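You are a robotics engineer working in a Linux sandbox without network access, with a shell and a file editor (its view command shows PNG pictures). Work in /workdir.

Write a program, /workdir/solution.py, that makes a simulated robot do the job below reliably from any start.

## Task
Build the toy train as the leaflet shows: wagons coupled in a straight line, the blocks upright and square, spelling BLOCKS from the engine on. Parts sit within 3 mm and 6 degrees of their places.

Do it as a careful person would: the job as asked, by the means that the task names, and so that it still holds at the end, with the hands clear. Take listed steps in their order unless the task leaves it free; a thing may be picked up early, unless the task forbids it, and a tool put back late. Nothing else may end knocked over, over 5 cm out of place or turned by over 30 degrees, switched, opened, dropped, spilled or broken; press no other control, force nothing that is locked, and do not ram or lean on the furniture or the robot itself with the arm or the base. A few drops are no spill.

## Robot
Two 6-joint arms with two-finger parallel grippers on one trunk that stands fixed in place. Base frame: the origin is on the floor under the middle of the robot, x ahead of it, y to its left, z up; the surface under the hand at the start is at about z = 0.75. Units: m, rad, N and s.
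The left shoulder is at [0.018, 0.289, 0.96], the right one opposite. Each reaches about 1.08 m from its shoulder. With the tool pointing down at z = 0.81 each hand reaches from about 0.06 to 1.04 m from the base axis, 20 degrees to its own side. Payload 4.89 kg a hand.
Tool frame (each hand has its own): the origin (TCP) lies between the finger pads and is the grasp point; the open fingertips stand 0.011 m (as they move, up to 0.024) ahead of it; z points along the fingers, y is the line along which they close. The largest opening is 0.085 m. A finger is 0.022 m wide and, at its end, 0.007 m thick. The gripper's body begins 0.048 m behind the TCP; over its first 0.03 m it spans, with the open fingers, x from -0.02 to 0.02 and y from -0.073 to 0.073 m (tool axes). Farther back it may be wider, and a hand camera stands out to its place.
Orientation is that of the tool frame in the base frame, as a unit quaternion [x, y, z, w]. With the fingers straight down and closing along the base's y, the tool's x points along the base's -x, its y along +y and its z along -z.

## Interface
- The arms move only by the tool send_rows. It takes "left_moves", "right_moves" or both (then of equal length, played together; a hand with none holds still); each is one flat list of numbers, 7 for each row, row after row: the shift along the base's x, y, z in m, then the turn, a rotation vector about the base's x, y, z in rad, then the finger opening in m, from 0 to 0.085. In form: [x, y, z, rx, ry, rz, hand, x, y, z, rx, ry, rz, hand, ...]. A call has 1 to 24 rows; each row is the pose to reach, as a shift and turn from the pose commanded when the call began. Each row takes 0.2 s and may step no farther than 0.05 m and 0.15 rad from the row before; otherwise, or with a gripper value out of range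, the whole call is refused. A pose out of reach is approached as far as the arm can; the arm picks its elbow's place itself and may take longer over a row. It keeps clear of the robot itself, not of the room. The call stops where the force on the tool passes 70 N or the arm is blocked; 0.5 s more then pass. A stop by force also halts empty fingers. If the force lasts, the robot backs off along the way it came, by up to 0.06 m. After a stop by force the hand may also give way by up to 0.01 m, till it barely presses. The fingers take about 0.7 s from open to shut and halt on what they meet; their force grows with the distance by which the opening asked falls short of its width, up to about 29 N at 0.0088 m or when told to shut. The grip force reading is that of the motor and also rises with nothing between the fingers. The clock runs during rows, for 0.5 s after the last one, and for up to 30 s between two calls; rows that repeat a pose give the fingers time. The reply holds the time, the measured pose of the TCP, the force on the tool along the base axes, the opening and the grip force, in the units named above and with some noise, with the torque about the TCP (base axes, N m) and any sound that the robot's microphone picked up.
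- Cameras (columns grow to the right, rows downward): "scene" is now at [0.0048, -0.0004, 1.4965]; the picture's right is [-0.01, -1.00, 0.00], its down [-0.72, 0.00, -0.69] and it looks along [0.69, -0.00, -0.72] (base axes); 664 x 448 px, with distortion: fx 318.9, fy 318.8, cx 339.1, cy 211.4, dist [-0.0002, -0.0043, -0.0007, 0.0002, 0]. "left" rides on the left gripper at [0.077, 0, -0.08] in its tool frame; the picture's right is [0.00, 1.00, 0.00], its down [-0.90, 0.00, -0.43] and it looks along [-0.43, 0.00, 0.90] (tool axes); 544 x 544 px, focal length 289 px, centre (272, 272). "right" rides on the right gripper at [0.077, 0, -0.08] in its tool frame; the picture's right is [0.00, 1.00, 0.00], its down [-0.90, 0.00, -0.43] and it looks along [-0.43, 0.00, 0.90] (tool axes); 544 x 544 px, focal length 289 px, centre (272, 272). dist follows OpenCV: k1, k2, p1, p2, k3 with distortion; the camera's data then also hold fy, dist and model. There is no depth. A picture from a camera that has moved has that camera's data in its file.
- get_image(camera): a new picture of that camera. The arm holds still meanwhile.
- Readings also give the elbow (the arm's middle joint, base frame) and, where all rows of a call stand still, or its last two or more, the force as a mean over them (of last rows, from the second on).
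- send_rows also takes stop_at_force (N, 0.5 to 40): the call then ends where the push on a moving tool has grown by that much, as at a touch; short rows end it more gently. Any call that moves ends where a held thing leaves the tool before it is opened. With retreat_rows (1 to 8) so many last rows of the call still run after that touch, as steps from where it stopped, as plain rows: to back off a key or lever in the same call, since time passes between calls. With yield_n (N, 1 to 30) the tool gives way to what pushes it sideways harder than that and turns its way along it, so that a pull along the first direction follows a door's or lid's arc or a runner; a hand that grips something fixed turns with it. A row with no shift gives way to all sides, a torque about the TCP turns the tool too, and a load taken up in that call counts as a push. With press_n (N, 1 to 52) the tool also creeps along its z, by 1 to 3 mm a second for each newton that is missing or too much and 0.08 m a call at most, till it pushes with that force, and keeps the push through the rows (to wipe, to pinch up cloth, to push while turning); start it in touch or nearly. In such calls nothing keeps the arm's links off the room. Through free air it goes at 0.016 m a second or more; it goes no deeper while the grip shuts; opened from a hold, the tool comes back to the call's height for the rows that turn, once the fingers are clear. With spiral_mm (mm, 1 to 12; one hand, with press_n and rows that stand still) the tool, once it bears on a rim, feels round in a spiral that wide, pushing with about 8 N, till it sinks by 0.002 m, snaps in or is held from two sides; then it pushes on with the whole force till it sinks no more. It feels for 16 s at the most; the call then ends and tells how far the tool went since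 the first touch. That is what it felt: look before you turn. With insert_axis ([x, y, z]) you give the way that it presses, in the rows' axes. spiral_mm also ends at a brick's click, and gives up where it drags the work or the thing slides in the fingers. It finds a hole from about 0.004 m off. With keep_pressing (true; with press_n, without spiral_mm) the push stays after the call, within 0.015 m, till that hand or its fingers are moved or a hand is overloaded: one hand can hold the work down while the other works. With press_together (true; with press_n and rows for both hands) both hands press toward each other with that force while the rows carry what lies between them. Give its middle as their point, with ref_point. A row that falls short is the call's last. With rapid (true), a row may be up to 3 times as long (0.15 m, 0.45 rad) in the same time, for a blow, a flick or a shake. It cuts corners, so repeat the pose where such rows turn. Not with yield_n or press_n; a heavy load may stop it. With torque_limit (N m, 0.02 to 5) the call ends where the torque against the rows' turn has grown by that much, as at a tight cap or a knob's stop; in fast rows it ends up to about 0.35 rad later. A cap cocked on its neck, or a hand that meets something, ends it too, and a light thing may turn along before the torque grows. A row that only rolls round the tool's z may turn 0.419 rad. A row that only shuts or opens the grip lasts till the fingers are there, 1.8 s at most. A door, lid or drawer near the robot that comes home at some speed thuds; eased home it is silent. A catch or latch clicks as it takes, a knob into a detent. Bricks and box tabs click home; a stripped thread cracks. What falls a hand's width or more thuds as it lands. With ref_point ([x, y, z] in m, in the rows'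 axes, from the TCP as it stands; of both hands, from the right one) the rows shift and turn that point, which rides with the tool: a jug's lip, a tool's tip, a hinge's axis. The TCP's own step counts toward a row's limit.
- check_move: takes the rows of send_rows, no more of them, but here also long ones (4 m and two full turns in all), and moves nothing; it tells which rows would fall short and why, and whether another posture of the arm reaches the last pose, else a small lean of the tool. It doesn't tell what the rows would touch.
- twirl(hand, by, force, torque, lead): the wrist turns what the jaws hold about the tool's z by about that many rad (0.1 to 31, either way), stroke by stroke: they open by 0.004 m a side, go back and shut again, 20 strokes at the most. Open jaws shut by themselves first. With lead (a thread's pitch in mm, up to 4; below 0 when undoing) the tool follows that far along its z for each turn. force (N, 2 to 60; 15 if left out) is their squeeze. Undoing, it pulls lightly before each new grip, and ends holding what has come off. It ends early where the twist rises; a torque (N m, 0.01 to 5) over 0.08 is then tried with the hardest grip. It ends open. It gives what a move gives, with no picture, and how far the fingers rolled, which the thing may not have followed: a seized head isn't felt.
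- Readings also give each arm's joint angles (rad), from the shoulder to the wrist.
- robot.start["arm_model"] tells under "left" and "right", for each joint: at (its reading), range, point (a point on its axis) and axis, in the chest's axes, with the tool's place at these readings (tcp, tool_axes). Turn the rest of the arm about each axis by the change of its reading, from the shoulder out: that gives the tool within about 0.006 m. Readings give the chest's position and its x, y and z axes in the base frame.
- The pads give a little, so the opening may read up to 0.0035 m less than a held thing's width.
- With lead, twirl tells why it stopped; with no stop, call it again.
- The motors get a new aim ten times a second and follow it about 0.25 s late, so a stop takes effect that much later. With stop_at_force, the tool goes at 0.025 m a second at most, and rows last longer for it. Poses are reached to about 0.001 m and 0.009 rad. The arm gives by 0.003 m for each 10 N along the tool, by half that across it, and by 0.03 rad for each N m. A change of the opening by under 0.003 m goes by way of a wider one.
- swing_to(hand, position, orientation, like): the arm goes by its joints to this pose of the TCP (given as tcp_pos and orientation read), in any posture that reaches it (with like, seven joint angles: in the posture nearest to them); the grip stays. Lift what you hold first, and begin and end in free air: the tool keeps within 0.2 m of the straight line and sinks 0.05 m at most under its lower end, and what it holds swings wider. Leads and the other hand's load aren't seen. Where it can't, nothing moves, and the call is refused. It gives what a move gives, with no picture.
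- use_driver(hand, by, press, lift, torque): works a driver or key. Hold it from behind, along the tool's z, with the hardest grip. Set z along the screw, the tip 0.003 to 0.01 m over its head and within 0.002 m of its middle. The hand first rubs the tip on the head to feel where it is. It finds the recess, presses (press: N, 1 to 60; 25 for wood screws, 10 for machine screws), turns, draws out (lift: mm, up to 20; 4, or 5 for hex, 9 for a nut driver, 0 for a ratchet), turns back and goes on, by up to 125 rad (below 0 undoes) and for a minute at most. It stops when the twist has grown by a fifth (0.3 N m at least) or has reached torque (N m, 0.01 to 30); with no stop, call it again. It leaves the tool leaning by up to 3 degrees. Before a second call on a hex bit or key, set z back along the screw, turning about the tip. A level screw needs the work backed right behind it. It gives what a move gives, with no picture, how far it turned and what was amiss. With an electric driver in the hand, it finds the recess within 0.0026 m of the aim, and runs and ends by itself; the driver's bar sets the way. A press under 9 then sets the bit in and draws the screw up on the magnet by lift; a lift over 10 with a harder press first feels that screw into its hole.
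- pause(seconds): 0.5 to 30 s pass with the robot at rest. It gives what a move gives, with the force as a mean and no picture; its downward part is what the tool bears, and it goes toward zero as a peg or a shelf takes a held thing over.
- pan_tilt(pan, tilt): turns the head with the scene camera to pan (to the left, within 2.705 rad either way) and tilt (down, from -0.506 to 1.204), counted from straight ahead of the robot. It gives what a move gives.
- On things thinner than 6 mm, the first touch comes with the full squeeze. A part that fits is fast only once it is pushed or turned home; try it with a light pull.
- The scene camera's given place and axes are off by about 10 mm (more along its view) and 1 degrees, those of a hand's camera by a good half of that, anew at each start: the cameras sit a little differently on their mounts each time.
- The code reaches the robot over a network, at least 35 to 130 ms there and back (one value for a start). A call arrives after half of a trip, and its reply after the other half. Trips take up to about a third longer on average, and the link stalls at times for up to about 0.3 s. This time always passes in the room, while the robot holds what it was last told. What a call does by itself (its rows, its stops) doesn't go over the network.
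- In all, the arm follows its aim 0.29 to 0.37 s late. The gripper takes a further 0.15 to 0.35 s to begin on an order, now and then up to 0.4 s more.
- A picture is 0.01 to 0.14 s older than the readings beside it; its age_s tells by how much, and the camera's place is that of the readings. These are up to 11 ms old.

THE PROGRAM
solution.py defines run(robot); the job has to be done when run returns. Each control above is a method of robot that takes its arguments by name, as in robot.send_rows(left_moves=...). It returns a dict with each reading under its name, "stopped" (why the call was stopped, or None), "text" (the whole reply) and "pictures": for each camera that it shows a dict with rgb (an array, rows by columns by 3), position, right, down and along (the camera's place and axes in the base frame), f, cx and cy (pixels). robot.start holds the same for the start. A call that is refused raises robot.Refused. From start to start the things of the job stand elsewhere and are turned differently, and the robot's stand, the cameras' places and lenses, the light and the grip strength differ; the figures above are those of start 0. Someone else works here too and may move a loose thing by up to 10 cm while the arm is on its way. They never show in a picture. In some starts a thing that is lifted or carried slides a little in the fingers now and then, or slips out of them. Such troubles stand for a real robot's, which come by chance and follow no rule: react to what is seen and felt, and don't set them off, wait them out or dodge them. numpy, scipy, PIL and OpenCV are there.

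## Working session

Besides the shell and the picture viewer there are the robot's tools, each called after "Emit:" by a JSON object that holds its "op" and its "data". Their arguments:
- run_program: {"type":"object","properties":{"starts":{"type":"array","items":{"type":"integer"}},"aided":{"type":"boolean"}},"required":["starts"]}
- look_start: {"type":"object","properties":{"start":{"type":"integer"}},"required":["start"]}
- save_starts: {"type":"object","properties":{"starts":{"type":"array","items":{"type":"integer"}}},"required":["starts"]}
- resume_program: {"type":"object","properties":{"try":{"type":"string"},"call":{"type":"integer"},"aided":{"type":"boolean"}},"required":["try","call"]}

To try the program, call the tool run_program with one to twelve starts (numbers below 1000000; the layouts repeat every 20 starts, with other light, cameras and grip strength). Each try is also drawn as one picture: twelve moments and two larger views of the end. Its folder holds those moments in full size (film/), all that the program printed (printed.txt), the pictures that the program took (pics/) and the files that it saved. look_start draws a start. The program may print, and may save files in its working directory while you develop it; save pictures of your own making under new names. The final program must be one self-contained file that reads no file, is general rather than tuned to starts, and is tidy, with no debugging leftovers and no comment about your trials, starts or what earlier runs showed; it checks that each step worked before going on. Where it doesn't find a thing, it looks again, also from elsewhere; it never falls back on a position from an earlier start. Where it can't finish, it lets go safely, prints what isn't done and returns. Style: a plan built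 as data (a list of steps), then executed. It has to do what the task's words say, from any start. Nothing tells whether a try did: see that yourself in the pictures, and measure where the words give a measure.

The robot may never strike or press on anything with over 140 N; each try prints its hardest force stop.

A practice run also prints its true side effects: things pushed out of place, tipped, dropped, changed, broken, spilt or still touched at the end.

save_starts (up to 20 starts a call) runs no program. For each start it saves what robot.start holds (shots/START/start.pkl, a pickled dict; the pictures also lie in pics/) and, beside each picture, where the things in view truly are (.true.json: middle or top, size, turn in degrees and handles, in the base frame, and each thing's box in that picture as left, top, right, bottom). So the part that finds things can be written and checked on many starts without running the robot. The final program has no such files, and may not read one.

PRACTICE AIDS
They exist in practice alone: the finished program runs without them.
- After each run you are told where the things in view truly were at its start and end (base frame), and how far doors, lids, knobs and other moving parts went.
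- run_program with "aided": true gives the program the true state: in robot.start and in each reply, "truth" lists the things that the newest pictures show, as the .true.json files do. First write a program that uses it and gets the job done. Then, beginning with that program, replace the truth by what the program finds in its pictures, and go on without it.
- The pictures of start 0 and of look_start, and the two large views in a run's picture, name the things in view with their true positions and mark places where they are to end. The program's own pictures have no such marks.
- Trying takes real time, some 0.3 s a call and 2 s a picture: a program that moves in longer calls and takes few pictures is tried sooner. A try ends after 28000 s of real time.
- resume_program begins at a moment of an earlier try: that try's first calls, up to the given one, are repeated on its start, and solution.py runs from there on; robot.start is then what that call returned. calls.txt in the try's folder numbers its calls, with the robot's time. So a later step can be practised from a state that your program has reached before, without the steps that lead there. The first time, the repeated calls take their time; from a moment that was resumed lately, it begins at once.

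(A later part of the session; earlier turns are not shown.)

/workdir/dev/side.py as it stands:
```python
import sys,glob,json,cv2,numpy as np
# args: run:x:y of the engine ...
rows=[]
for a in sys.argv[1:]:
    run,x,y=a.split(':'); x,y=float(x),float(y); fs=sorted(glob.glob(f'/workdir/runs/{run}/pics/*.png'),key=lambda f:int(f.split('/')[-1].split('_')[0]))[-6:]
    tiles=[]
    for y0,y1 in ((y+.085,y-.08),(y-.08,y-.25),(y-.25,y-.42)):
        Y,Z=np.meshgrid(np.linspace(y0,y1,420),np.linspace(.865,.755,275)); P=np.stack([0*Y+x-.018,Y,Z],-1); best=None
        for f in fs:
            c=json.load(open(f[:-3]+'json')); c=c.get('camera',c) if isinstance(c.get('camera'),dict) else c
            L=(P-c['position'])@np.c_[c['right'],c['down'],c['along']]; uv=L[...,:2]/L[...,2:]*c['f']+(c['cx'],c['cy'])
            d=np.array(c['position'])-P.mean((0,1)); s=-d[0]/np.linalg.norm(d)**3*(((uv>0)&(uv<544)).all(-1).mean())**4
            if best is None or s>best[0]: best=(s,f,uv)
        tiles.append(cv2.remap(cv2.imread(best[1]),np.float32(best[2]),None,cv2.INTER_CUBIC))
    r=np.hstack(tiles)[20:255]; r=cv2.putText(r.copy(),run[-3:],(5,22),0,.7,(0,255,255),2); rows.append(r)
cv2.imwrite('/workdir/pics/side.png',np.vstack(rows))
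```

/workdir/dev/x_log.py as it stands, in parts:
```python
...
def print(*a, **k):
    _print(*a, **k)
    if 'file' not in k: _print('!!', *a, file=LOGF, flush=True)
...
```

Emit:
{"op": "run_program", "data": {"starts": [320,321,322,323,324,325,326], "aided": false}}

```text
start 320: the program ran to its end; ended at 639 s after 370 calls; force stops 0; side effects: none; picture: runs/031_start320/film.png
truly, at the start (base frame, m): red-wheeled engine chassis middle [0.712, -0.109, 0.801], turned 33.0 degrees; train wagon middle [0.887, -0.002, 0.787], turned -90.0 degrees; train wagon middle [0.899, -0.221, 0.787], turned -64.0 degrees; black boiler middle [0.838, 0.387, 0.776], turned -86.0 degrees; red cab middle [0.719, 0.001, 0.782], turned 174.0 degrees; white roof middle [0.795, 0.099, 0.767], turned 146.0 degrees; grey funnel middle [0.682, 0.13, 0.775], turned -43.0 degrees; gold dome middle [0.6, 0.129, 0.77], turned 72.0 degrees; pink peg block middle [0.666, -0.45, 0.773], turned -40.0 degrees; orange peg block middle [0.819, -0.407, 0.777], turned 48.0 degrees; yellow peg block middle [0.578, -0.401, 0.774], turned -135.0 degrees; green peg block middle [0.7, 0.332, 0.777], turned -111.0 degrees; blue peg block middle [0.557, -0.254, 0.768], turned 80.0 degrees; purple peg block middle [0.739, -0.292, 0.777], turned 23.0 degrees; base tier left door middle [0.732, 0.484, 0.871], turned to 0.0 degrees (shut 0.0, open 150.0); blue work board middle [0.792, 0.01, 0.754], turned -90.0 degrees
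truly, at the end (base frame, m): red-wheeled engine chassis middle [0.681, 0.178, 0.801], turned -88.0 degrees; train wagon middle [0.686, 0.019, 0.787], turned -88.0 degrees; train wagon middle [0.69, -0.153, 0.787], turned -88.0 degrees; black boiler middle [0.679, 0.221, 0.804], turned -89.0 degrees; red cab middle [0.682, 0.151, 0.81], turned -179.0 degrees; white roof middle [0.681, 0.151, 0.841], turned -178.0 degrees; grey funnel middle [0.679, 0.238, 0.837], turned -83.0 degrees; gold dome middle [0.679, 0.204, 0.832], turned 98.0 degrees; pink peg block middle [0.684, 0.064, 0.805], turned 0.0 degrees; orange peg block middle [0.685, 0.017, 0.805], turned 91.0 degrees; yellow peg block middle [0.686, -0.031, 0.805], turned -88.0 degrees; green peg block middle [0.688, -0.11, 0.805], turned -178.0 degrees; blue peg block middle [0.691, -0.157, 0.805], turned 2.0 degrees; purple peg block middle [0.692, -0.204, 0.805], turned 1.0 degrees
truly, parts that move: base tier left door turns from 0 (shut) to 150 (open) degrees: 0 at the start, 0 to 0 on the way, 0 at the end; base tier door frame turns from 0 (shut) to 90 (open) degrees: 90 at the start, 90 to 90 on the way, 90 at the end; base tier front snap bead slides from 0 (shut) to 4 (open) mm: 0 at the start, 0 to 0 on the way, 0 at the end; base tier right door turns from 0 (shut) to 150 (open) degrees: 0 at the start, 0 to 0 on the way, 0 at the end
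mount block C: the fingers did not close on the block C
The train is built.

start 321: the program ran to its end; ended at 596 s after 334 calls; force stops 0; side effects: none; picture: runs/031_start321/film.png
truly, at the start (base frame, m): red-wheeled engine chassis middle [0.731, 0.002, 0.801], turned -83.0 degrees; train wagon middle [0.749, -0.386, 0.787], turned -13.0 degrees; train wagon middle [0.725, -0.258, 0.787], turned 1.0 degrees; black boiler middle [0.547, 0.06, 0.776], turned 154.0 degrees; red cab middle [0.64, 0.002, 0.782], turned 179.0 degrees; white roof middle [0.536, 0.262, 0.767], turned -76.0 degrees; grey funnel middle [0.916, -0.105, 0.775], turned -125.0 degrees; gold dome middle [0.688, 0.205, 0.77], turned -115.0 degrees; pink peg block middle [0.645, -0.184, 0.777], turned 88.0 degrees; orange peg block middle [0.727, -0.174, 0.777], turned 23.0 degrees; yellow peg block middle [0.56, -0.351, 0.777], turned 96.0 degrees; green peg block middle [0.87, 0.105, 0.777], turned 100.0 degrees; blue peg block middle [0.631, -0.087, 0.777], turned 65.0 degrees; purple peg block middle [0.548, -0.519, 0.772], turned -22.0 degrees; base tier front snap bead middle [0.713, 0.427, 0.967], slid to 0.0 (shut 0.0, open 0.004); base tier left door middle [0.604, 0.43, 0.871], turned to 0.0 degrees (shut 0.0, open 150.0)
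truly, at the end (base frame, m): red-wheeled engine chassis middle [0.722, 0.173, 0.801], turned -88.0 degrees; train wagon middle [0.727, 0.015, 0.787], turned -88.0 degrees; train wagon middle [0.732, -0.158, 0.787], turned -88.0 degrees; black boiler middle [0.72, 0.216, 0.804], turned 91.0 degrees; red cab middle [0.723, 0.145, 0.81], turned -178.0 degrees; white roof middle [0.723, 0.145, 0.841], turned -88.0 degrees; grey funnel middle [0.72, 0.233, 0.837], turned -79.0 degrees; gold dome middle [0.721, 0.198, 0.832], turned -116.0 degrees; pink peg block middle [0.726, 0.058, 0.805], turned 92.0 degrees; orange peg block middle [0.726, 0.012, 0.805], turned 2.0 degrees; yellow peg block middle [0.728, -0.036, 0.805], turned 92.0 degrees; green peg block middle [0.731, -0.114, 0.805], turned 92.0 degrees; blue peg block middle [0.732, -0.161, 0.805], turned 92.0 degrees; purple peg block middle [0.733, -0.208, 0.805], turned 2.0 degrees; base tier left side panel middle [0.487, 0.636, 0.872], turned to 90.0 degrees (shut 0.0, open 90.0); base tier left door middle [0.604, 0.43, 0.871], turned to 0.0 degrees (shut 0.0, open 150.0)
truly, parts that move: base tier front snap bead slides from 0 (shut) to 4 (open) mm: 0 at the start, 0 to 0 on the way, 0 at the end; base tier left door turns from 0 (shut) to 150 (open) degrees: 0 at the start, 0 to 0 on the way, 0 at the end; base tier door frame turns from 0 (shut) to 90 (open) degrees: 90 at the start, 90 to 90 on the way, 90 at the end; base tier left side panel turns from 0 (shut) to 90 (open) degrees: 90 at the start, 90 to 90 on the way, 90 at the end; base tier right door turns from 0 (shut) to 150 (open) degrees: 0 at the start, 0 to 0 on the way, 0 at the end
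couple wagon 2: the fingers did not close on the block L
couple wagon 2: the wagon 2 slipped out of the fingers
couple wagon 2: the right arm stopped in row 1 (right hand): the held thing left the tool; the commanded pose is now the measured one
The train is built.

start 322: the program ran to its end; ended at 534 s after 302 calls; force stops 0; side effects: none; picture: runs/031_start322/film.png
truly, at the start (base frame, m): red-wheeled engine chassis middle [0.883, 0.351, 0.797], turned 101.0 degrees; train wagon middle [0.853, 0.005, 0.787], turned 95.0 degrees; train wagon middle [0.715, -0.396, 0.787], turned 146.0 degrees; black boiler middle [0.718, 0.229, 0.776], turned 27.0 degrees; red cab middle [0.574, 0.175, 0.782], turned -139.0 degrees; white roof middle [0.66, 0.416, 0.767], turned 36.0 degrees; grey funnel middle [0.525, 0.249, 0.775], turned -89.0 degrees; gold dome middle [0.607, 0.253, 0.77], turned 40.0 degrees; pink peg block middle [0.489, -0.474, 0.768], turned 19.0 degrees; orange peg block middle [0.605, -0.23, 0.777], turned 18.0 degrees; yellow peg block middle [0.518, -0.177, 0.777], turned -9.0 degrees; green peg block middle [0.475, 0.068, 0.773], turned 107.0 degrees; blue peg block middle [0.633, -0.035, 0.777], turned -154.0 degrees; purple peg block middle [0.577, 0.037, 0.777], turned -168.0 degrees; base tier left door middle [0.631, 0.487, 0.871], turned to 0.0 degrees (shut 0.0, open 150.0); base tier front snap bead middle [0.74, 0.489, 0.967], slid to 0.0 (shut 0.0, open 0.004)
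truly, at the end (base frame, m): red-wheeled engine chassis middle [0.717, 0.178, 0.801], turned -90.0 degrees; train wagon middle [0.718, 0.019, 0.787], turned -90.0 degrees; train wagon middle [0.716, -0.154, 0.787], turned -90.0 degrees; black boiler middle [0.718, 0.221, 0.804], turned 90.0 degrees; red cab middle [0.718, 0.15, 0.81], turned 180.0 degrees; white roof middle [0.717, 0.149, 0.841], turned 0.0 degrees; grey funnel middle [0.717, 0.237, 0.837], turned -94.0 degrees; gold dome middle [0.717, 0.204, 0.832], turned 30.0 degrees; pink peg block middle [0.718, 0.063, 0.805], turned 90.0 degrees; orange peg block middle [0.718, 0.017, 0.805], turned -1.0 degrees; yellow peg block middle [0.719, -0.03, 0.805], turned 0.0 degrees; green peg block middle [0.717, -0.11, 0.805], turned 90.0 degrees; blue peg block middle [0.716, -0.158, 0.805], turned 180.0 degrees; purple peg block middle [0.715, -0.204, 0.805], turned 180.0 degrees; base tier left side panel middle [0.505, 0.688, 0.872], turned to 90.0 degrees (shut 0.0, open 90.0); base tier left door middle [0.631, 0.487, 0.871], turned to 0.0 degrees (shut 0.0, open 150.0)
truly, parts that move: base tier left door turns from 0 (shut) to 150 (open) degrees: 0 at the start, 0 to 0 on the way, 0 at the end; base tier front snap bead slides from 0 (shut) to 4 (open) mm: 0 at the start, 0 to 0 on the way, 0 at the end; base tier door frame turns from 0 (shut) to 90 (open) degrees: 90 at the start, 90 to 90 on the way, 90 at the end; base tier left side panel turns from 0 (shut) to 90 (open) degrees: 90 at the start, 90 to 90 on the way, 90 at the end; base tier right door turns from 0 (shut) to 150 (open) degrees: 0 at the start, 0 to 0 on the way, 0 at the end
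The train is built.

start 323: the program ran to its end; ended at 616 s after 347 calls; force stops 0; side effects: none; picture: runs/031_start323/film.png
truly, at the start (base frame, m): red-wheeled engine chassis middle [0.806, 0.22, 0.801], turned 0.0 degrees; train wagon middle [0.842, -0.089, 0.787], turned -24.0 degrees; train wagon middle [0.847, -0.44, 0.786], turned -95.0 degrees; black boiler middle [0.665, 0.282, 0.776], turned -109.0 degrees; red cab middle [0.665, 0.146, 0.782], turned -127.0 degrees; white roof middle [0.833, 0.315, 0.767], turned 104.0 degrees; grey funnel middle [0.917, 0.041, 0.775], turned -23.0 degrees; gold dome middle [0.741, 0.323, 0.77], turned -116.0 degrees; pink peg block middle [0.736, -0.201, 0.777], turned 65.0 degrees; orange peg block middle [0.64, -0.058, 0.777], turned -178.0 degrees; yellow peg block middle [0.82, -0.232, 0.777], turned 114.0 degrees; green peg block middle [0.949, 0.323, 0.777], turned -33.0 degrees; blue peg block middle [0.909, -0.298, 0.777], turned -114.0 degrees; purple peg block middle [0.685, -0.567, 0.768], turned 38.0 degrees; base tier front snap bead middle [0.84, 0.439, 0.967], slid to 0.0 (shut 0.0, open 0.004); base tier left door middle [0.731, 0.437, 0.871], turned to 0.0 degrees (shut 0.0, open 150.0)
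truly, at the end (base frame, m): red-wheeled engine chassis middle [0.641, 0.01, 0.801], turned -90.0 degrees; train wagon middle [0.641, -0.147, 0.787], turned -90.0 degrees; train wagon middle [0.639, -0.321, 0.787], turned -90.0 degrees; black boiler middle [0.642, 0.053, 0.804], turned -90.0 degrees; red cab middle [0.64, -0.017, 0.81], turned -180.0 degrees; white roof middle [0.641, -0.019, 0.841], turned 0.0 degrees; grey funnel middle [0.641, 0.069, 0.837], turned -66.0 degrees; gold dome middle [0.641, 0.037, 0.832], turned -60.0 degrees; pink peg block middle [0.641, -0.104, 0.805], turned 90.0 degrees; orange peg block middle [0.641, -0.151, 0.805], turned -179.0 degrees; yellow peg block middle [0.642, -0.198, 0.805], turned 90.0 degrees; green peg block middle [0.639, -0.278, 0.805], turned -180.0 degrees; blue peg block middle [0.639, -0.323, 0.805], turned -90.0 degrees; purple peg block middle [0.638, -0.371, 0.805], turned 90.0 degrees; base tier left side panel middle [0.605, 0.638, 0.872], turned to 90.0 degrees (shut 0.0, open 90.0)
truly, parts that move: base tier front snap bead slides from 0 (shut) to 4 (open) mm: 0 at the start, 0 to 0 on the way, 0 at the end; base tier left door turns from 0 (shut) to 150 (open) degrees: 0 at the start, 0 to 0 on the way, 0 at the end; base tier door frame turns from 0 (shut) to 90 (open) degrees: 90 at the start, 90 to 90 on the way, 90 at the end; base tier left side panel turns from 0 (shut) to 90 (open) degrees: 90 at the start, 90 to 90 on the way, 90 at the end; base tier right door turns from 0 (shut) to 150 (open) degrees: 0 at the start, 0 to 0 on the way, 0 at the end
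mount block L: the block L slipped out of the fingers
mount block L: the right arm stopped in row 1 (right hand): the held thing left the tool; the commanded pose is now the measured one
The train is built.

start 324: the program ran to its end; ended at 543 s after 319 calls; force stops 0; side effects: none; picture: runs/031_start324/film.png
truly, at the start (base frame, m): red-wheeled engine chassis middle [0.612, 0.178, 0.801], turned -90.0 degrees; train wagon middle [0.766, -0.017, 0.787], turned 111.0 degrees; train wagon middle [0.582, -0.097, 0.787], turned 40.0 degrees; black boiler middle [0.525, 0.176, 0.776], turned 137.0 degrees; red cab middle [0.668, 0.313, 0.782], turned 138.0 degrees; white roof middle [0.806, 0.222, 0.767], turned -162.0 degrees; grey funnel middle [0.825, 0.352, 0.775], turned -32.0 degrees; gold dome middle [0.656, 0.414, 0.77], turned 33.0 degrees; pink peg block middle [0.664, -0.218, 0.777], turned -90.0 degrees; orange peg block middle [0.659, -0.422, 0.777], turned 1.0 degrees; yellow peg block middle [0.459, -0.23, 0.777], turned 5.0 degrees; green peg block middle [0.465, 0.096, 0.777], turned -176.0 degrees; blue peg block middle [0.45, -0.305, 0.777], turned 75.0 degrees; purple peg block middle [0.682, -0.313, 0.777], turned -21.0 degrees; base tier left door middle [0.557, 0.482, 0.871], turned to 0.0 degrees (shut 0.0, open 150.0); base tier door frame middle [0.666, 0.482, 0.846], turned to 90.0 degrees (shut 0.0, open 90.0)
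truly, at the end (base frame, m): red-wheeled engine chassis middle [0.579, 0.178, 0.801], turned -90.0 degrees; train wagon middle [0.58, 0.02, 0.787], turned -90.0 degrees; train wagon middle [0.578, -0.153, 0.787], turned -90.0 degrees; black boiler middle [0.579, 0.222, 0.804], turned 90.0 degrees; red cab middle [0.579, 0.15, 0.81], turned 90.0 degrees; white roof middle [0.579, 0.15, 0.841], turned -90.0 degrees; grey funnel middle [0.579, 0.237, 0.837], turned -68.0 degrees; gold dome middle [0.579, 0.205, 0.832], turned 63.0 degrees; pink peg block middle [0.58, 0.063, 0.805], turned -90.0 degrees; orange peg block middle [0.58, 0.016, 0.805], turned -1.0 degrees; yellow peg block middle [0.58, -0.031, 0.805], turned 0.0 degrees; green peg block middle [0.578, -0.108, 0.805], turned 180.0 degrees; blue peg block middle [0.577, -0.156, 0.805], turned 90.0 degrees; purple peg block middle [0.577, -0.203, 0.805], turned 0.0 degrees; base tier left door middle [0.557, 0.482, 0.871], turned to 0.0 degrees (shut 0.0, open 150.0); base tier left side panel middle [0.431, 0.683, 0.872], turned to 90.0 degrees (shut 0.0, open 90.0)
truly, parts that move: base tier left door turns from 0 (shut) to 150 (open) degrees: 0 at the start, 0 to 0 on the way, 0 at the end; base tier door frame turns from 0 (shut) to 90 (open) degrees: 90 at the start, 90 to 90 on the way, 90 at the end; base tier front snap bead slides from 0 (shut) to 4 (open) mm: 0 at the start, 0 to 0 on the way, 0 at the end; base tier left side panel turns from 0 (shut) to 90 (open) degrees: 90 at the start, 90 to 90 on the way, 90 at the end; base tier right door turns from 0 (shut) to 150 (open) degrees: 0 at the start, 0 to 0 on the way, 0 at the end
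The train is built.

start 325: the program ran to its end; ended at 641 s after 365 calls; force stops 0; side effects: none; picture: runs/031_start325/film.png
truly, at the start (base frame, m): red-wheeled engine chassis middle [0.536, 0.025, 0.797], turned -57.0 degrees; train wagon middle [0.769, -0.123, 0.787], turned 149.0 degrees; train wagon middle [0.76, -0.353, 0.787], turned -85.0 degrees; black boiler middle [0.565, 0.397, 0.776], turned -136.0 degrees; red cab middle [0.545, 0.316, 0.782], turned -153.0 degrees; white roof middle [0.775, 0.316, 0.767], turned 65.0 degrees; grey funnel middle [0.855, 0.417, 0.775], turned 157.0 degrees; gold dome middle [0.927, 0.324, 0.77], turned 63.0 degrees; pink peg block middle [0.659, -0.257, 0.777], turned -19.0 degrees; orange peg block middle [0.632, -0.498, 0.768], turned 44.0 degrees; yellow peg block middle [0.593, -0.139, 0.777], turned -22.0 degrees; green peg block middle [0.879, 0.259, 0.777], turned 46.0 degrees; blue peg block middle [0.548, -0.368, 0.777], turned -167.0 degrees; purple peg block middle [0.886, -0.253, 0.777], turned 103.0 degrees; base tier front snap bead middle [0.727, 0.486, 0.967], slid to 0.0 (shut 0.0, open 0.004); base tier left door middle [0.618, 0.484, 0.871], turned to 0.0 degrees (shut 0.0, open 150.0)
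truly, at the end (base frame, m): red-wheeled engine chassis middle [0.593, 0.177, 0.801], turned -90.0 degrees; train wagon middle [0.593, 0.021, 0.787], turned -90.0 degrees; train wagon middle [0.593, -0.153, 0.787], turned -90.0 degrees; black boiler middle [0.592, 0.22, 0.804], turned -90.0 degrees; red cab middle [0.592, 0.15, 0.81], turned 180.0 degrees; white roof middle [0.594, 0.149, 0.841], turned 0.0 degrees; grey funnel middle [0.592, 0.237, 0.837], turned 113.0 degrees; gold dome middle [0.594, 0.203, 0.832], turned 61.0 degrees; pink peg block middle [0.594, 0.065, 0.805], turned -1.0 degrees; orange peg block middle [0.593, 0.017, 0.805], turned 89.0 degrees; yellow peg block middle [0.593, -0.03, 0.805], turned -1.0 degrees; green peg block middle [0.594, -0.109, 0.805], turned 0.0 degrees; blue peg block middle [0.594, -0.157, 0.805], turned -90.0 degrees; purple peg block middle [0.592, -0.204, 0.805], turned 90.0 degrees; base tier left door middle [0.618, 0.484, 0.871], turned to 0.0 degrees (shut 0.0, open 150.0); base tier left side panel middle [0.494, 0.687, 0.872], turned to 90.0 degrees (shut 0.0, open 90.0)
truly, parts that move: base tier front snap bead slides from 0 (shut) to 4 (open) mm: 0 at the start, 0 to 0 on the way, 0 at the end; base tier left door turns from 0 (shut) to 150 (open) degrees: 0 at the start, 0 to 0 on the way, 0 at the end; base tier door frame turns from 0 (shut) to 90 (open) degrees: 90 at the start, 90 to 90 on the way, 90 at the end; base tier left side panel turns from 0 (shut) to 90 (open) degrees: 90 at the start, 90 to 90 on the way, 90 at the end; base tier right door turns from 0 (shut) to 150 (open) degrees: 0 at the start, 0 to 0 on the way, 0 at the end
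mount block S: the right arm stopped in row 11 (right hand): the held thing left the tool; the commanded pose is now the measured one
The train is built.

start 326: the program ran to its end; ended at 650 s after 362 calls; force stops 0; side effects: none; picture: runs/031_start326/film.png
truly, at the start (base frame, m): red-wheeled engine chassis middle [0.628, 0.119, 0.801], turned -179.0 degrees; train wagon middle [0.65, -0.14, 0.787], turned -88.0 degrees; train wagon middle [0.729, -0.366, 0.787], turned -154.0 degrees; black boiler middle [0.642, 0.356, 0.776], turned 33.0 degrees; red cab middle [0.763, 0.382, 0.782], turned 88.0 degrees; white roof middle [0.581, 0.204, 0.767], turned 30.0 degrees; grey funnel middle [0.564, 0.325, 0.775], turned -115.0 degrees; gold dome middle [0.465, 0.228, 0.77], turned -40.0 degrees; pink peg block middle [0.809, -0.257, 0.777], turned 178.0 degrees; orange peg block middle [0.623, -0.488, 0.775], turned -68.0 degrees; yellow peg block middle [0.545, -0.4, 0.777], turned 21.0 degrees; green peg block middle [0.556, -0.062, 0.777], turned -141.0 degrees; blue peg block middle [0.485, -0.498, 0.774], turned 157.0 degrees; purple peg block middle [0.514, -0.319, 0.777], turned 91.0 degrees; base tier front snap bead middle [0.69, 0.439, 0.967], slid to 0.0 (shut 0.0, open 0.004); base tier left door middle [0.581, 0.437, 0.871], turned to 0.0 degrees (shut 0.0, open 150.0)
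truly, at the end (base frame, m): red-wheeled engine chassis middle [0.553, 0.168, 0.801], turned -90.0 degrees; train wagon middle [0.554, 0.008, 0.787], turned -90.0 degrees; train wagon middle [0.553, -0.164, 0.787], turned -90.0 degrees; black boiler middle [0.553, 0.21, 0.804], turned 90.0 degrees; red cab middle [0.554, 0.139, 0.81], turned 0.0 degrees; white roof middle [0.554, 0.14, 0.841], turned 0.0 degrees; grey funnel middle [0.553, 0.228, 0.837], turned -51.0 degrees; gold dome middle [0.553, 0.193, 0.832], turned -53.0 degrees; pink peg block middle [0.554, 0.053, 0.805], turned -90.0 degrees; orange peg block middle [0.553, 0.005, 0.805], turned -90.0 degrees; yellow peg block middle [0.553, -0.042, 0.805], turned 90.0 degrees; green peg block middle [0.553, -0.12, 0.805], turned -90.0 degrees; blue peg block middle [0.552, -0.168, 0.805], turned -180.0 degrees; purple peg block middle [0.553, -0.214, 0.805], turned 90.0 degrees; base tier left side panel middle [0.455, 0.638, 0.872], turned to 90.0 degrees (shut 0.0, open 90.0); base tier left door middle [0.581, 0.437, 0.871], turned to 0.0 degrees (shut 0.0, open 150.0)
truly, parts that move: base tier front snap bead slides from 0 (shut) to 4 (open) mm: 0 at the start, 0 to 0 on the way, 0 at the end; base tier left door turns from 0 (shut) to 150 (open) degrees: 0 at the start, 0 to 0 on the way, 0 at the end; base tier door frame turns from 0 (shut) to 90 (open) degrees: 90 at the start, 90 to 90 on the way, 90 at the end; base tier left side panel turns from 0 (shut) to 90 (open) degrees: 90 at the start, 90 to 90 on the way, 90 at the end; base tier right door turns from 0 (shut) to 150 (open) degrees: 0 at the start, 0 to 0 on the way, 0 at the end
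couple wagon 1: the wagon 1 is not where it was
The train is built.
```

```bash
cd /workdir && python3 dev/side.py 031_start320:.681:.178 031_start321:.722:.173 031_start322:.717:.178 031_start323:.641:.010 031_start324:.579:.178 031_start325:.593:.177 031_start326:.553:.168; ls runs/031_start321; for r in runs/029* runs/030* runs/031*; do echo "== $r"; cat $r/printed.txt; done
cat > /tmp/meas.py <<'E'
import numpy as np
D={
320:[(.681,.178,-88),(.686,.019,-88),(.69,-.153,-88),(.679,.221,-89),(.682,.151,-179),(.681,.151,-178),(.679,.238,None),(.679,.204,None),(.684,.064,0),(.685,.017,91),(.686,-.031,-88),(.688,-.11,-178),(.691,-.157,2),(.692,-.204,1)],
321:[(.722,.173,-88),(.727,.015,-88),(.732,-.158,-88),(.72,.216,91),(.723,.145,-178),(.723,.145,-88),(.72,.233,None),(.721,.198,None),(.726,.058,92),(.726,.012,2),(.728,-.036,92),(.731,-.114,92),(.732,-.161,92),(.733,-.208,2)],
322:[(.717,.178,-90),(.718,.019,-90),(.716,-.154,-90),(.718,.221,90),(.718,.15,180),(.717,.149,0),(.717,.237,None),(.717,.204,None),(.718,.063,90),(.718,.017,-1),(.719,-.03,0),(.717,-.11,90),(.716,-.158,180),(.715,-.204,180)],
323:[(.641,.01,-90),(.641,-.147,-90),(.639,-.321,-90),(.642,.053,-90),(.64,-.017,-180),(.641,-.019,0),(.641,.069,None),(.641,.037,None),(.641,-.104,90),(.641,-.151,-179),(.642,-.198,90),(.639,-.278,-180),(.639,-.323,-90),(.638,-.371,90)],
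324:[(.579,.178,-90),(.58,.02,-90),(.578,-.153,-90),(.579,.222,90),(.579,.15,90),(.579,.15,-90),(.579,.237,None),(.579,.205,None),(.58,.063,-90),(.58,.016,-1),(.58,-.031,0),(.578,-.108,180),(.577,-.156,90),(.577,-.203,0)],
325:[(.593,.177,-90),(.593,.021,-90),(.593,-.153,-90),(.592,.22,-90),(.592,.15,180),(.594,.149,0),(.592,.237,None),(.594,.203,None),(.594,.065,-1),(.593,.017,89),(.593,-.03,-1),(.594,-.109,0),(.594,-.157,-90),(.592,-.204,90)],
326:[(.553,.168,-90),(.554,.008,-90),(.553,-.164,-90),(.553,.21,90),(.554,.139,0),(.554,.14,0),(.553,.228,None),(.553,.193,None),(.554,.053,-90),(.553,.005,-90),(.553,-.042,90),(.553,-.12,-90),(.552,-.168,-180),(.553,-.214,90)]}
# place along the host (mm from the middle of its bounding box)
H=[None,(0,158),(1,173),(0,-43),(0,28),(0,28),(0,-60),(0,-26),(1,-44),(1,3),(1,50),(2,-44),(2,3),(2,50)]
for s,v in D.items():
    e=[];a=[]
    for i,h in enumerate(H):
        if h is None: continue
        x,y,t=v[h[0]]; u=np.array([np.cos(np.radians(t)),np.sin(np.radians(t))])
        e.append(np.linalg.norm((np.array(v[i][:2])-(x,y))*1e3-h[1]*u))
        if v[i][2] is not None: a.append(abs((v[i][2]-t+45)%90-45))
    print(s,'max off %.1f mm'%max(e),'max turn',max(a),np.round(e,1))
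E
python3 /tmp/meas.py
```

```text
calls.txt
film
film.png
pics
printed.txt
solution.py
== runs/029_start307
couple wagon 2: the wagon 2 is not where it was
The train is built.
== runs/029_start308
stand chassis: the cab is not where it was
The train is built.
== runs/029_start309
couple wagon 2: the right arm stopped in row 18 (right hand): the held thing left the tool; the commanded pose is now the measured one
The train is built.
== runs/029_start310
stand chassis: the funnel has moved
couple wagon 2: the right arm stopped in row 9 (right hand): the held thing left the tool; the commanded pose is now the measured one
The train is built.
== runs/029_start311
The train is built.
== runs/029_start312
mount boiler: the fingers did not close on the boiler
The train is built.
== runs/029_start313
stand chassis: the boiler slipped out of the fingers
mount boiler: the fingers did not close on the boiler
The train is built.
== runs/030_start314
stand chassis: the wagon 1 is not where it was
The train is built.
== runs/030_start315
The train is built.
== runs/030_start316
stand chassis: the funnel has moved
stand chassis: the chassis is not where it was
The train is built.
== runs/030_start317
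The train is built.
== runs/030_start318
The train is built.
== runs/030_start319
mount dome: the fingers did not close on the dome
The train is built.
== runs/031_start320
mount block C: the fingers did not close on the block C
The train is built.
== runs/031_start321
couple wagon 2: the fingers did not close on the block L
couple wagon 2: the wagon 2 slipped out of the fingers
couple wagon 2: the right arm stopped in row 1 (right hand): the held thing left the tool; the commanded pose is now the measured one
The train is built.
== runs/031_start322
The train is built.
== runs/031_start323
mount block L: the block L slipped out of the fingers
mount block L: the right arm stopped in row 1 (right hand): the held thing left the tool; the commanded pose is now the measured one
The train is built.
== runs/031_start324
The train is built.
== runs/031_start325
mount block S: the right arm stopped in row 11 (right hand): the held thing left the tool; the commanded pose is now the measured one
The train is built.
== runs/031_start326
couple wagon 1: the wagon 1 is not where it was
The train is built.
320 max off 2.2 mm max turn 2 [1.2 2.2 0.5 1.  1.4 0.1 1.1 1.1 1.5 1.7 1.1 1.3 1.1]
321 max off 1.3 mm max turn 1 [0.5 1.  0.5 0.  0.  0.1 1.  1.1 1.1 1.3 0.5 0.1 0.7]
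322 max off 2.0 mm max turn 1 [1.4 2.  1.  1.  1.  1.  0.  0.  1.  1.4 1.  1.  1. ]
323 max off 2.2 mm max turn 1 [1.  2.2 1.  1.4 1.  1.  1.  1.  1.  1.4 1.  1.  1. ]
324 max off 2.0 mm max turn 1 [1. 2. 1. 0. 0. 1. 1. 1. 1. 1. 1. 1. 1.]
325 max off 2.0 mm max turn 1 [2.  1.  1.  1.4 1.  1.  1.  1.  1.  1.  1.  1.4 1.4]
326 max off 2.2 mm max turn 0 [2.2 1.4 1.  1.4 1.  0.  1.  1.  1.  1.  0.  1.4 0. ]
```

View /workdir/pics/side.png

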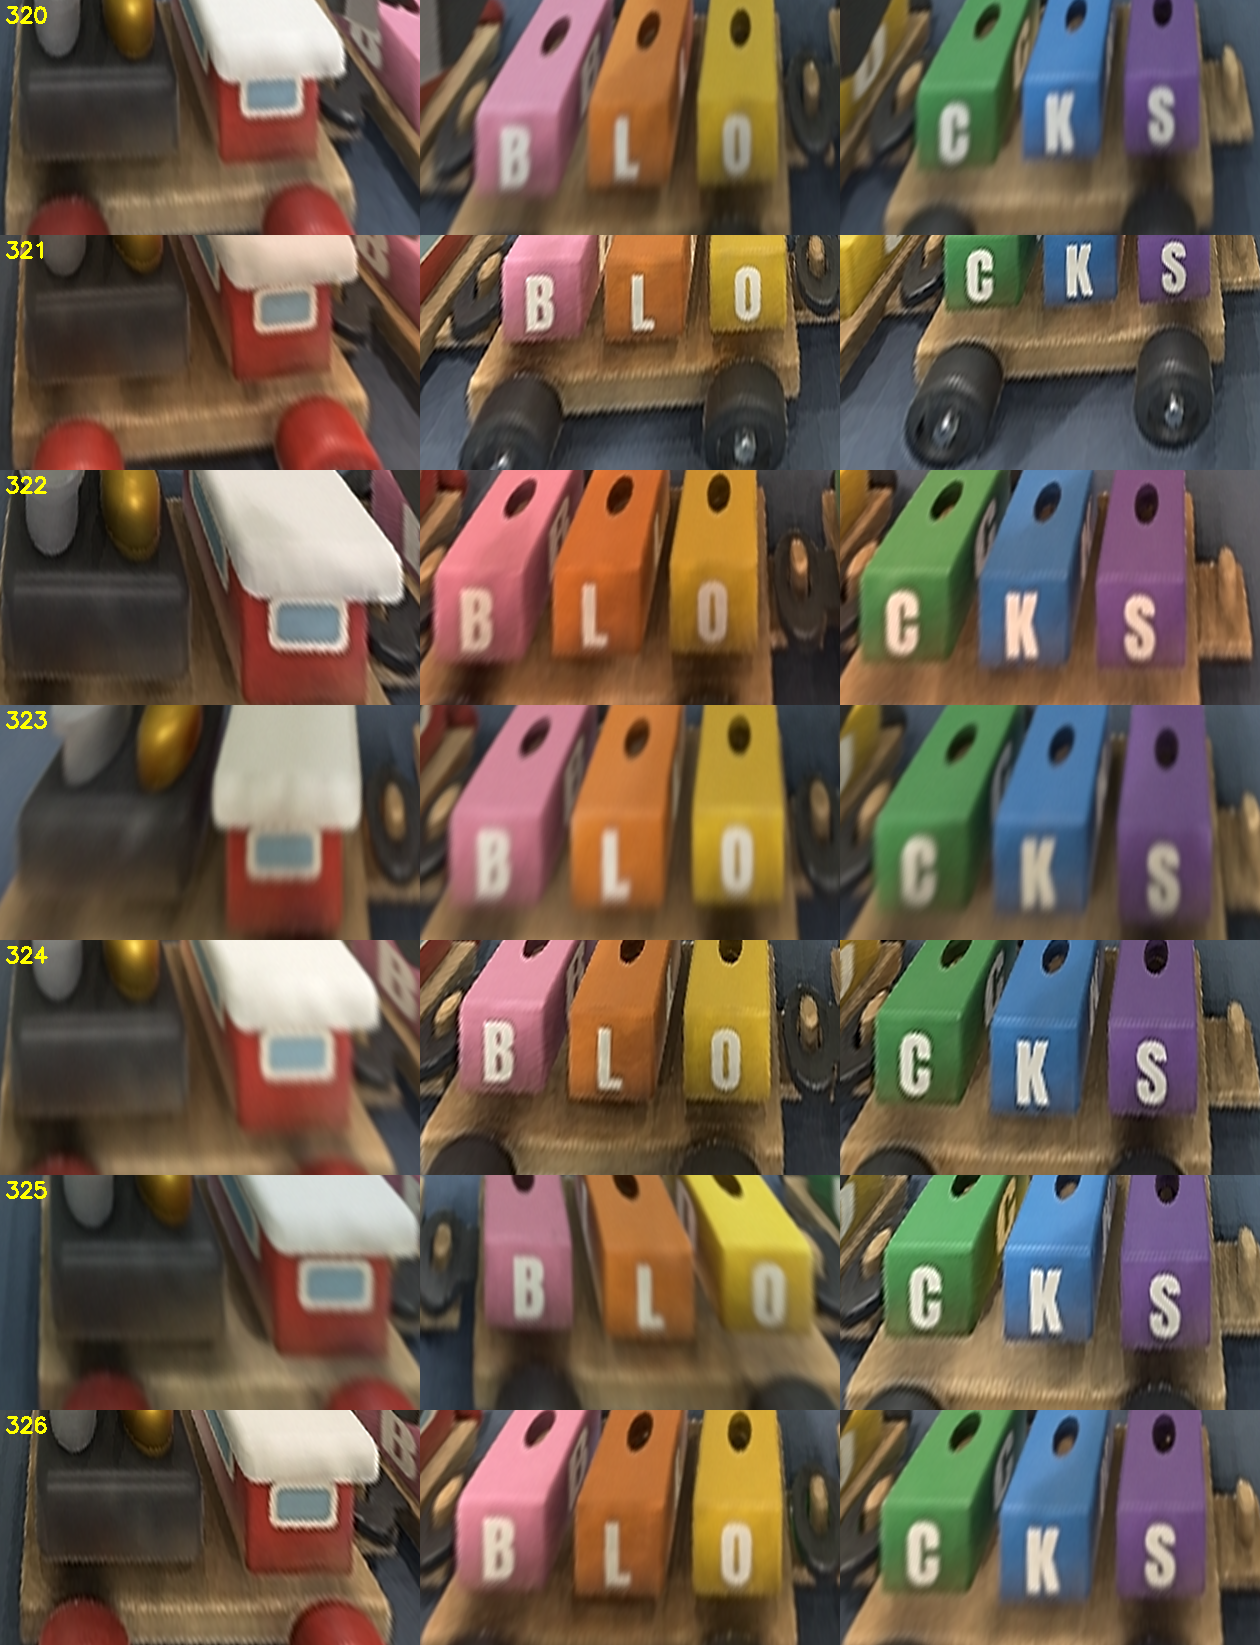

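View /workdir/runs/031_start321/film.png

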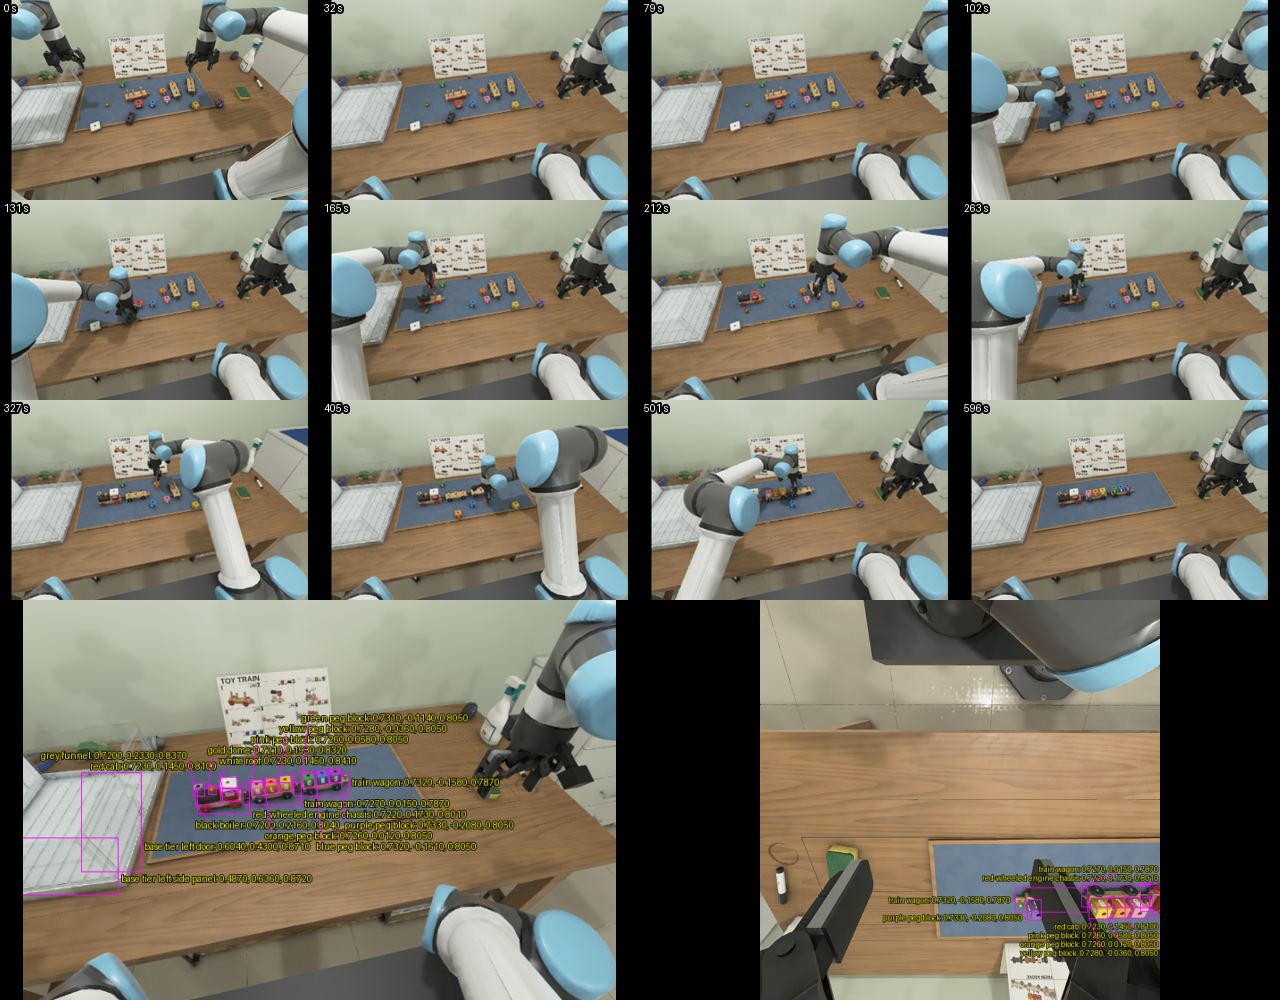

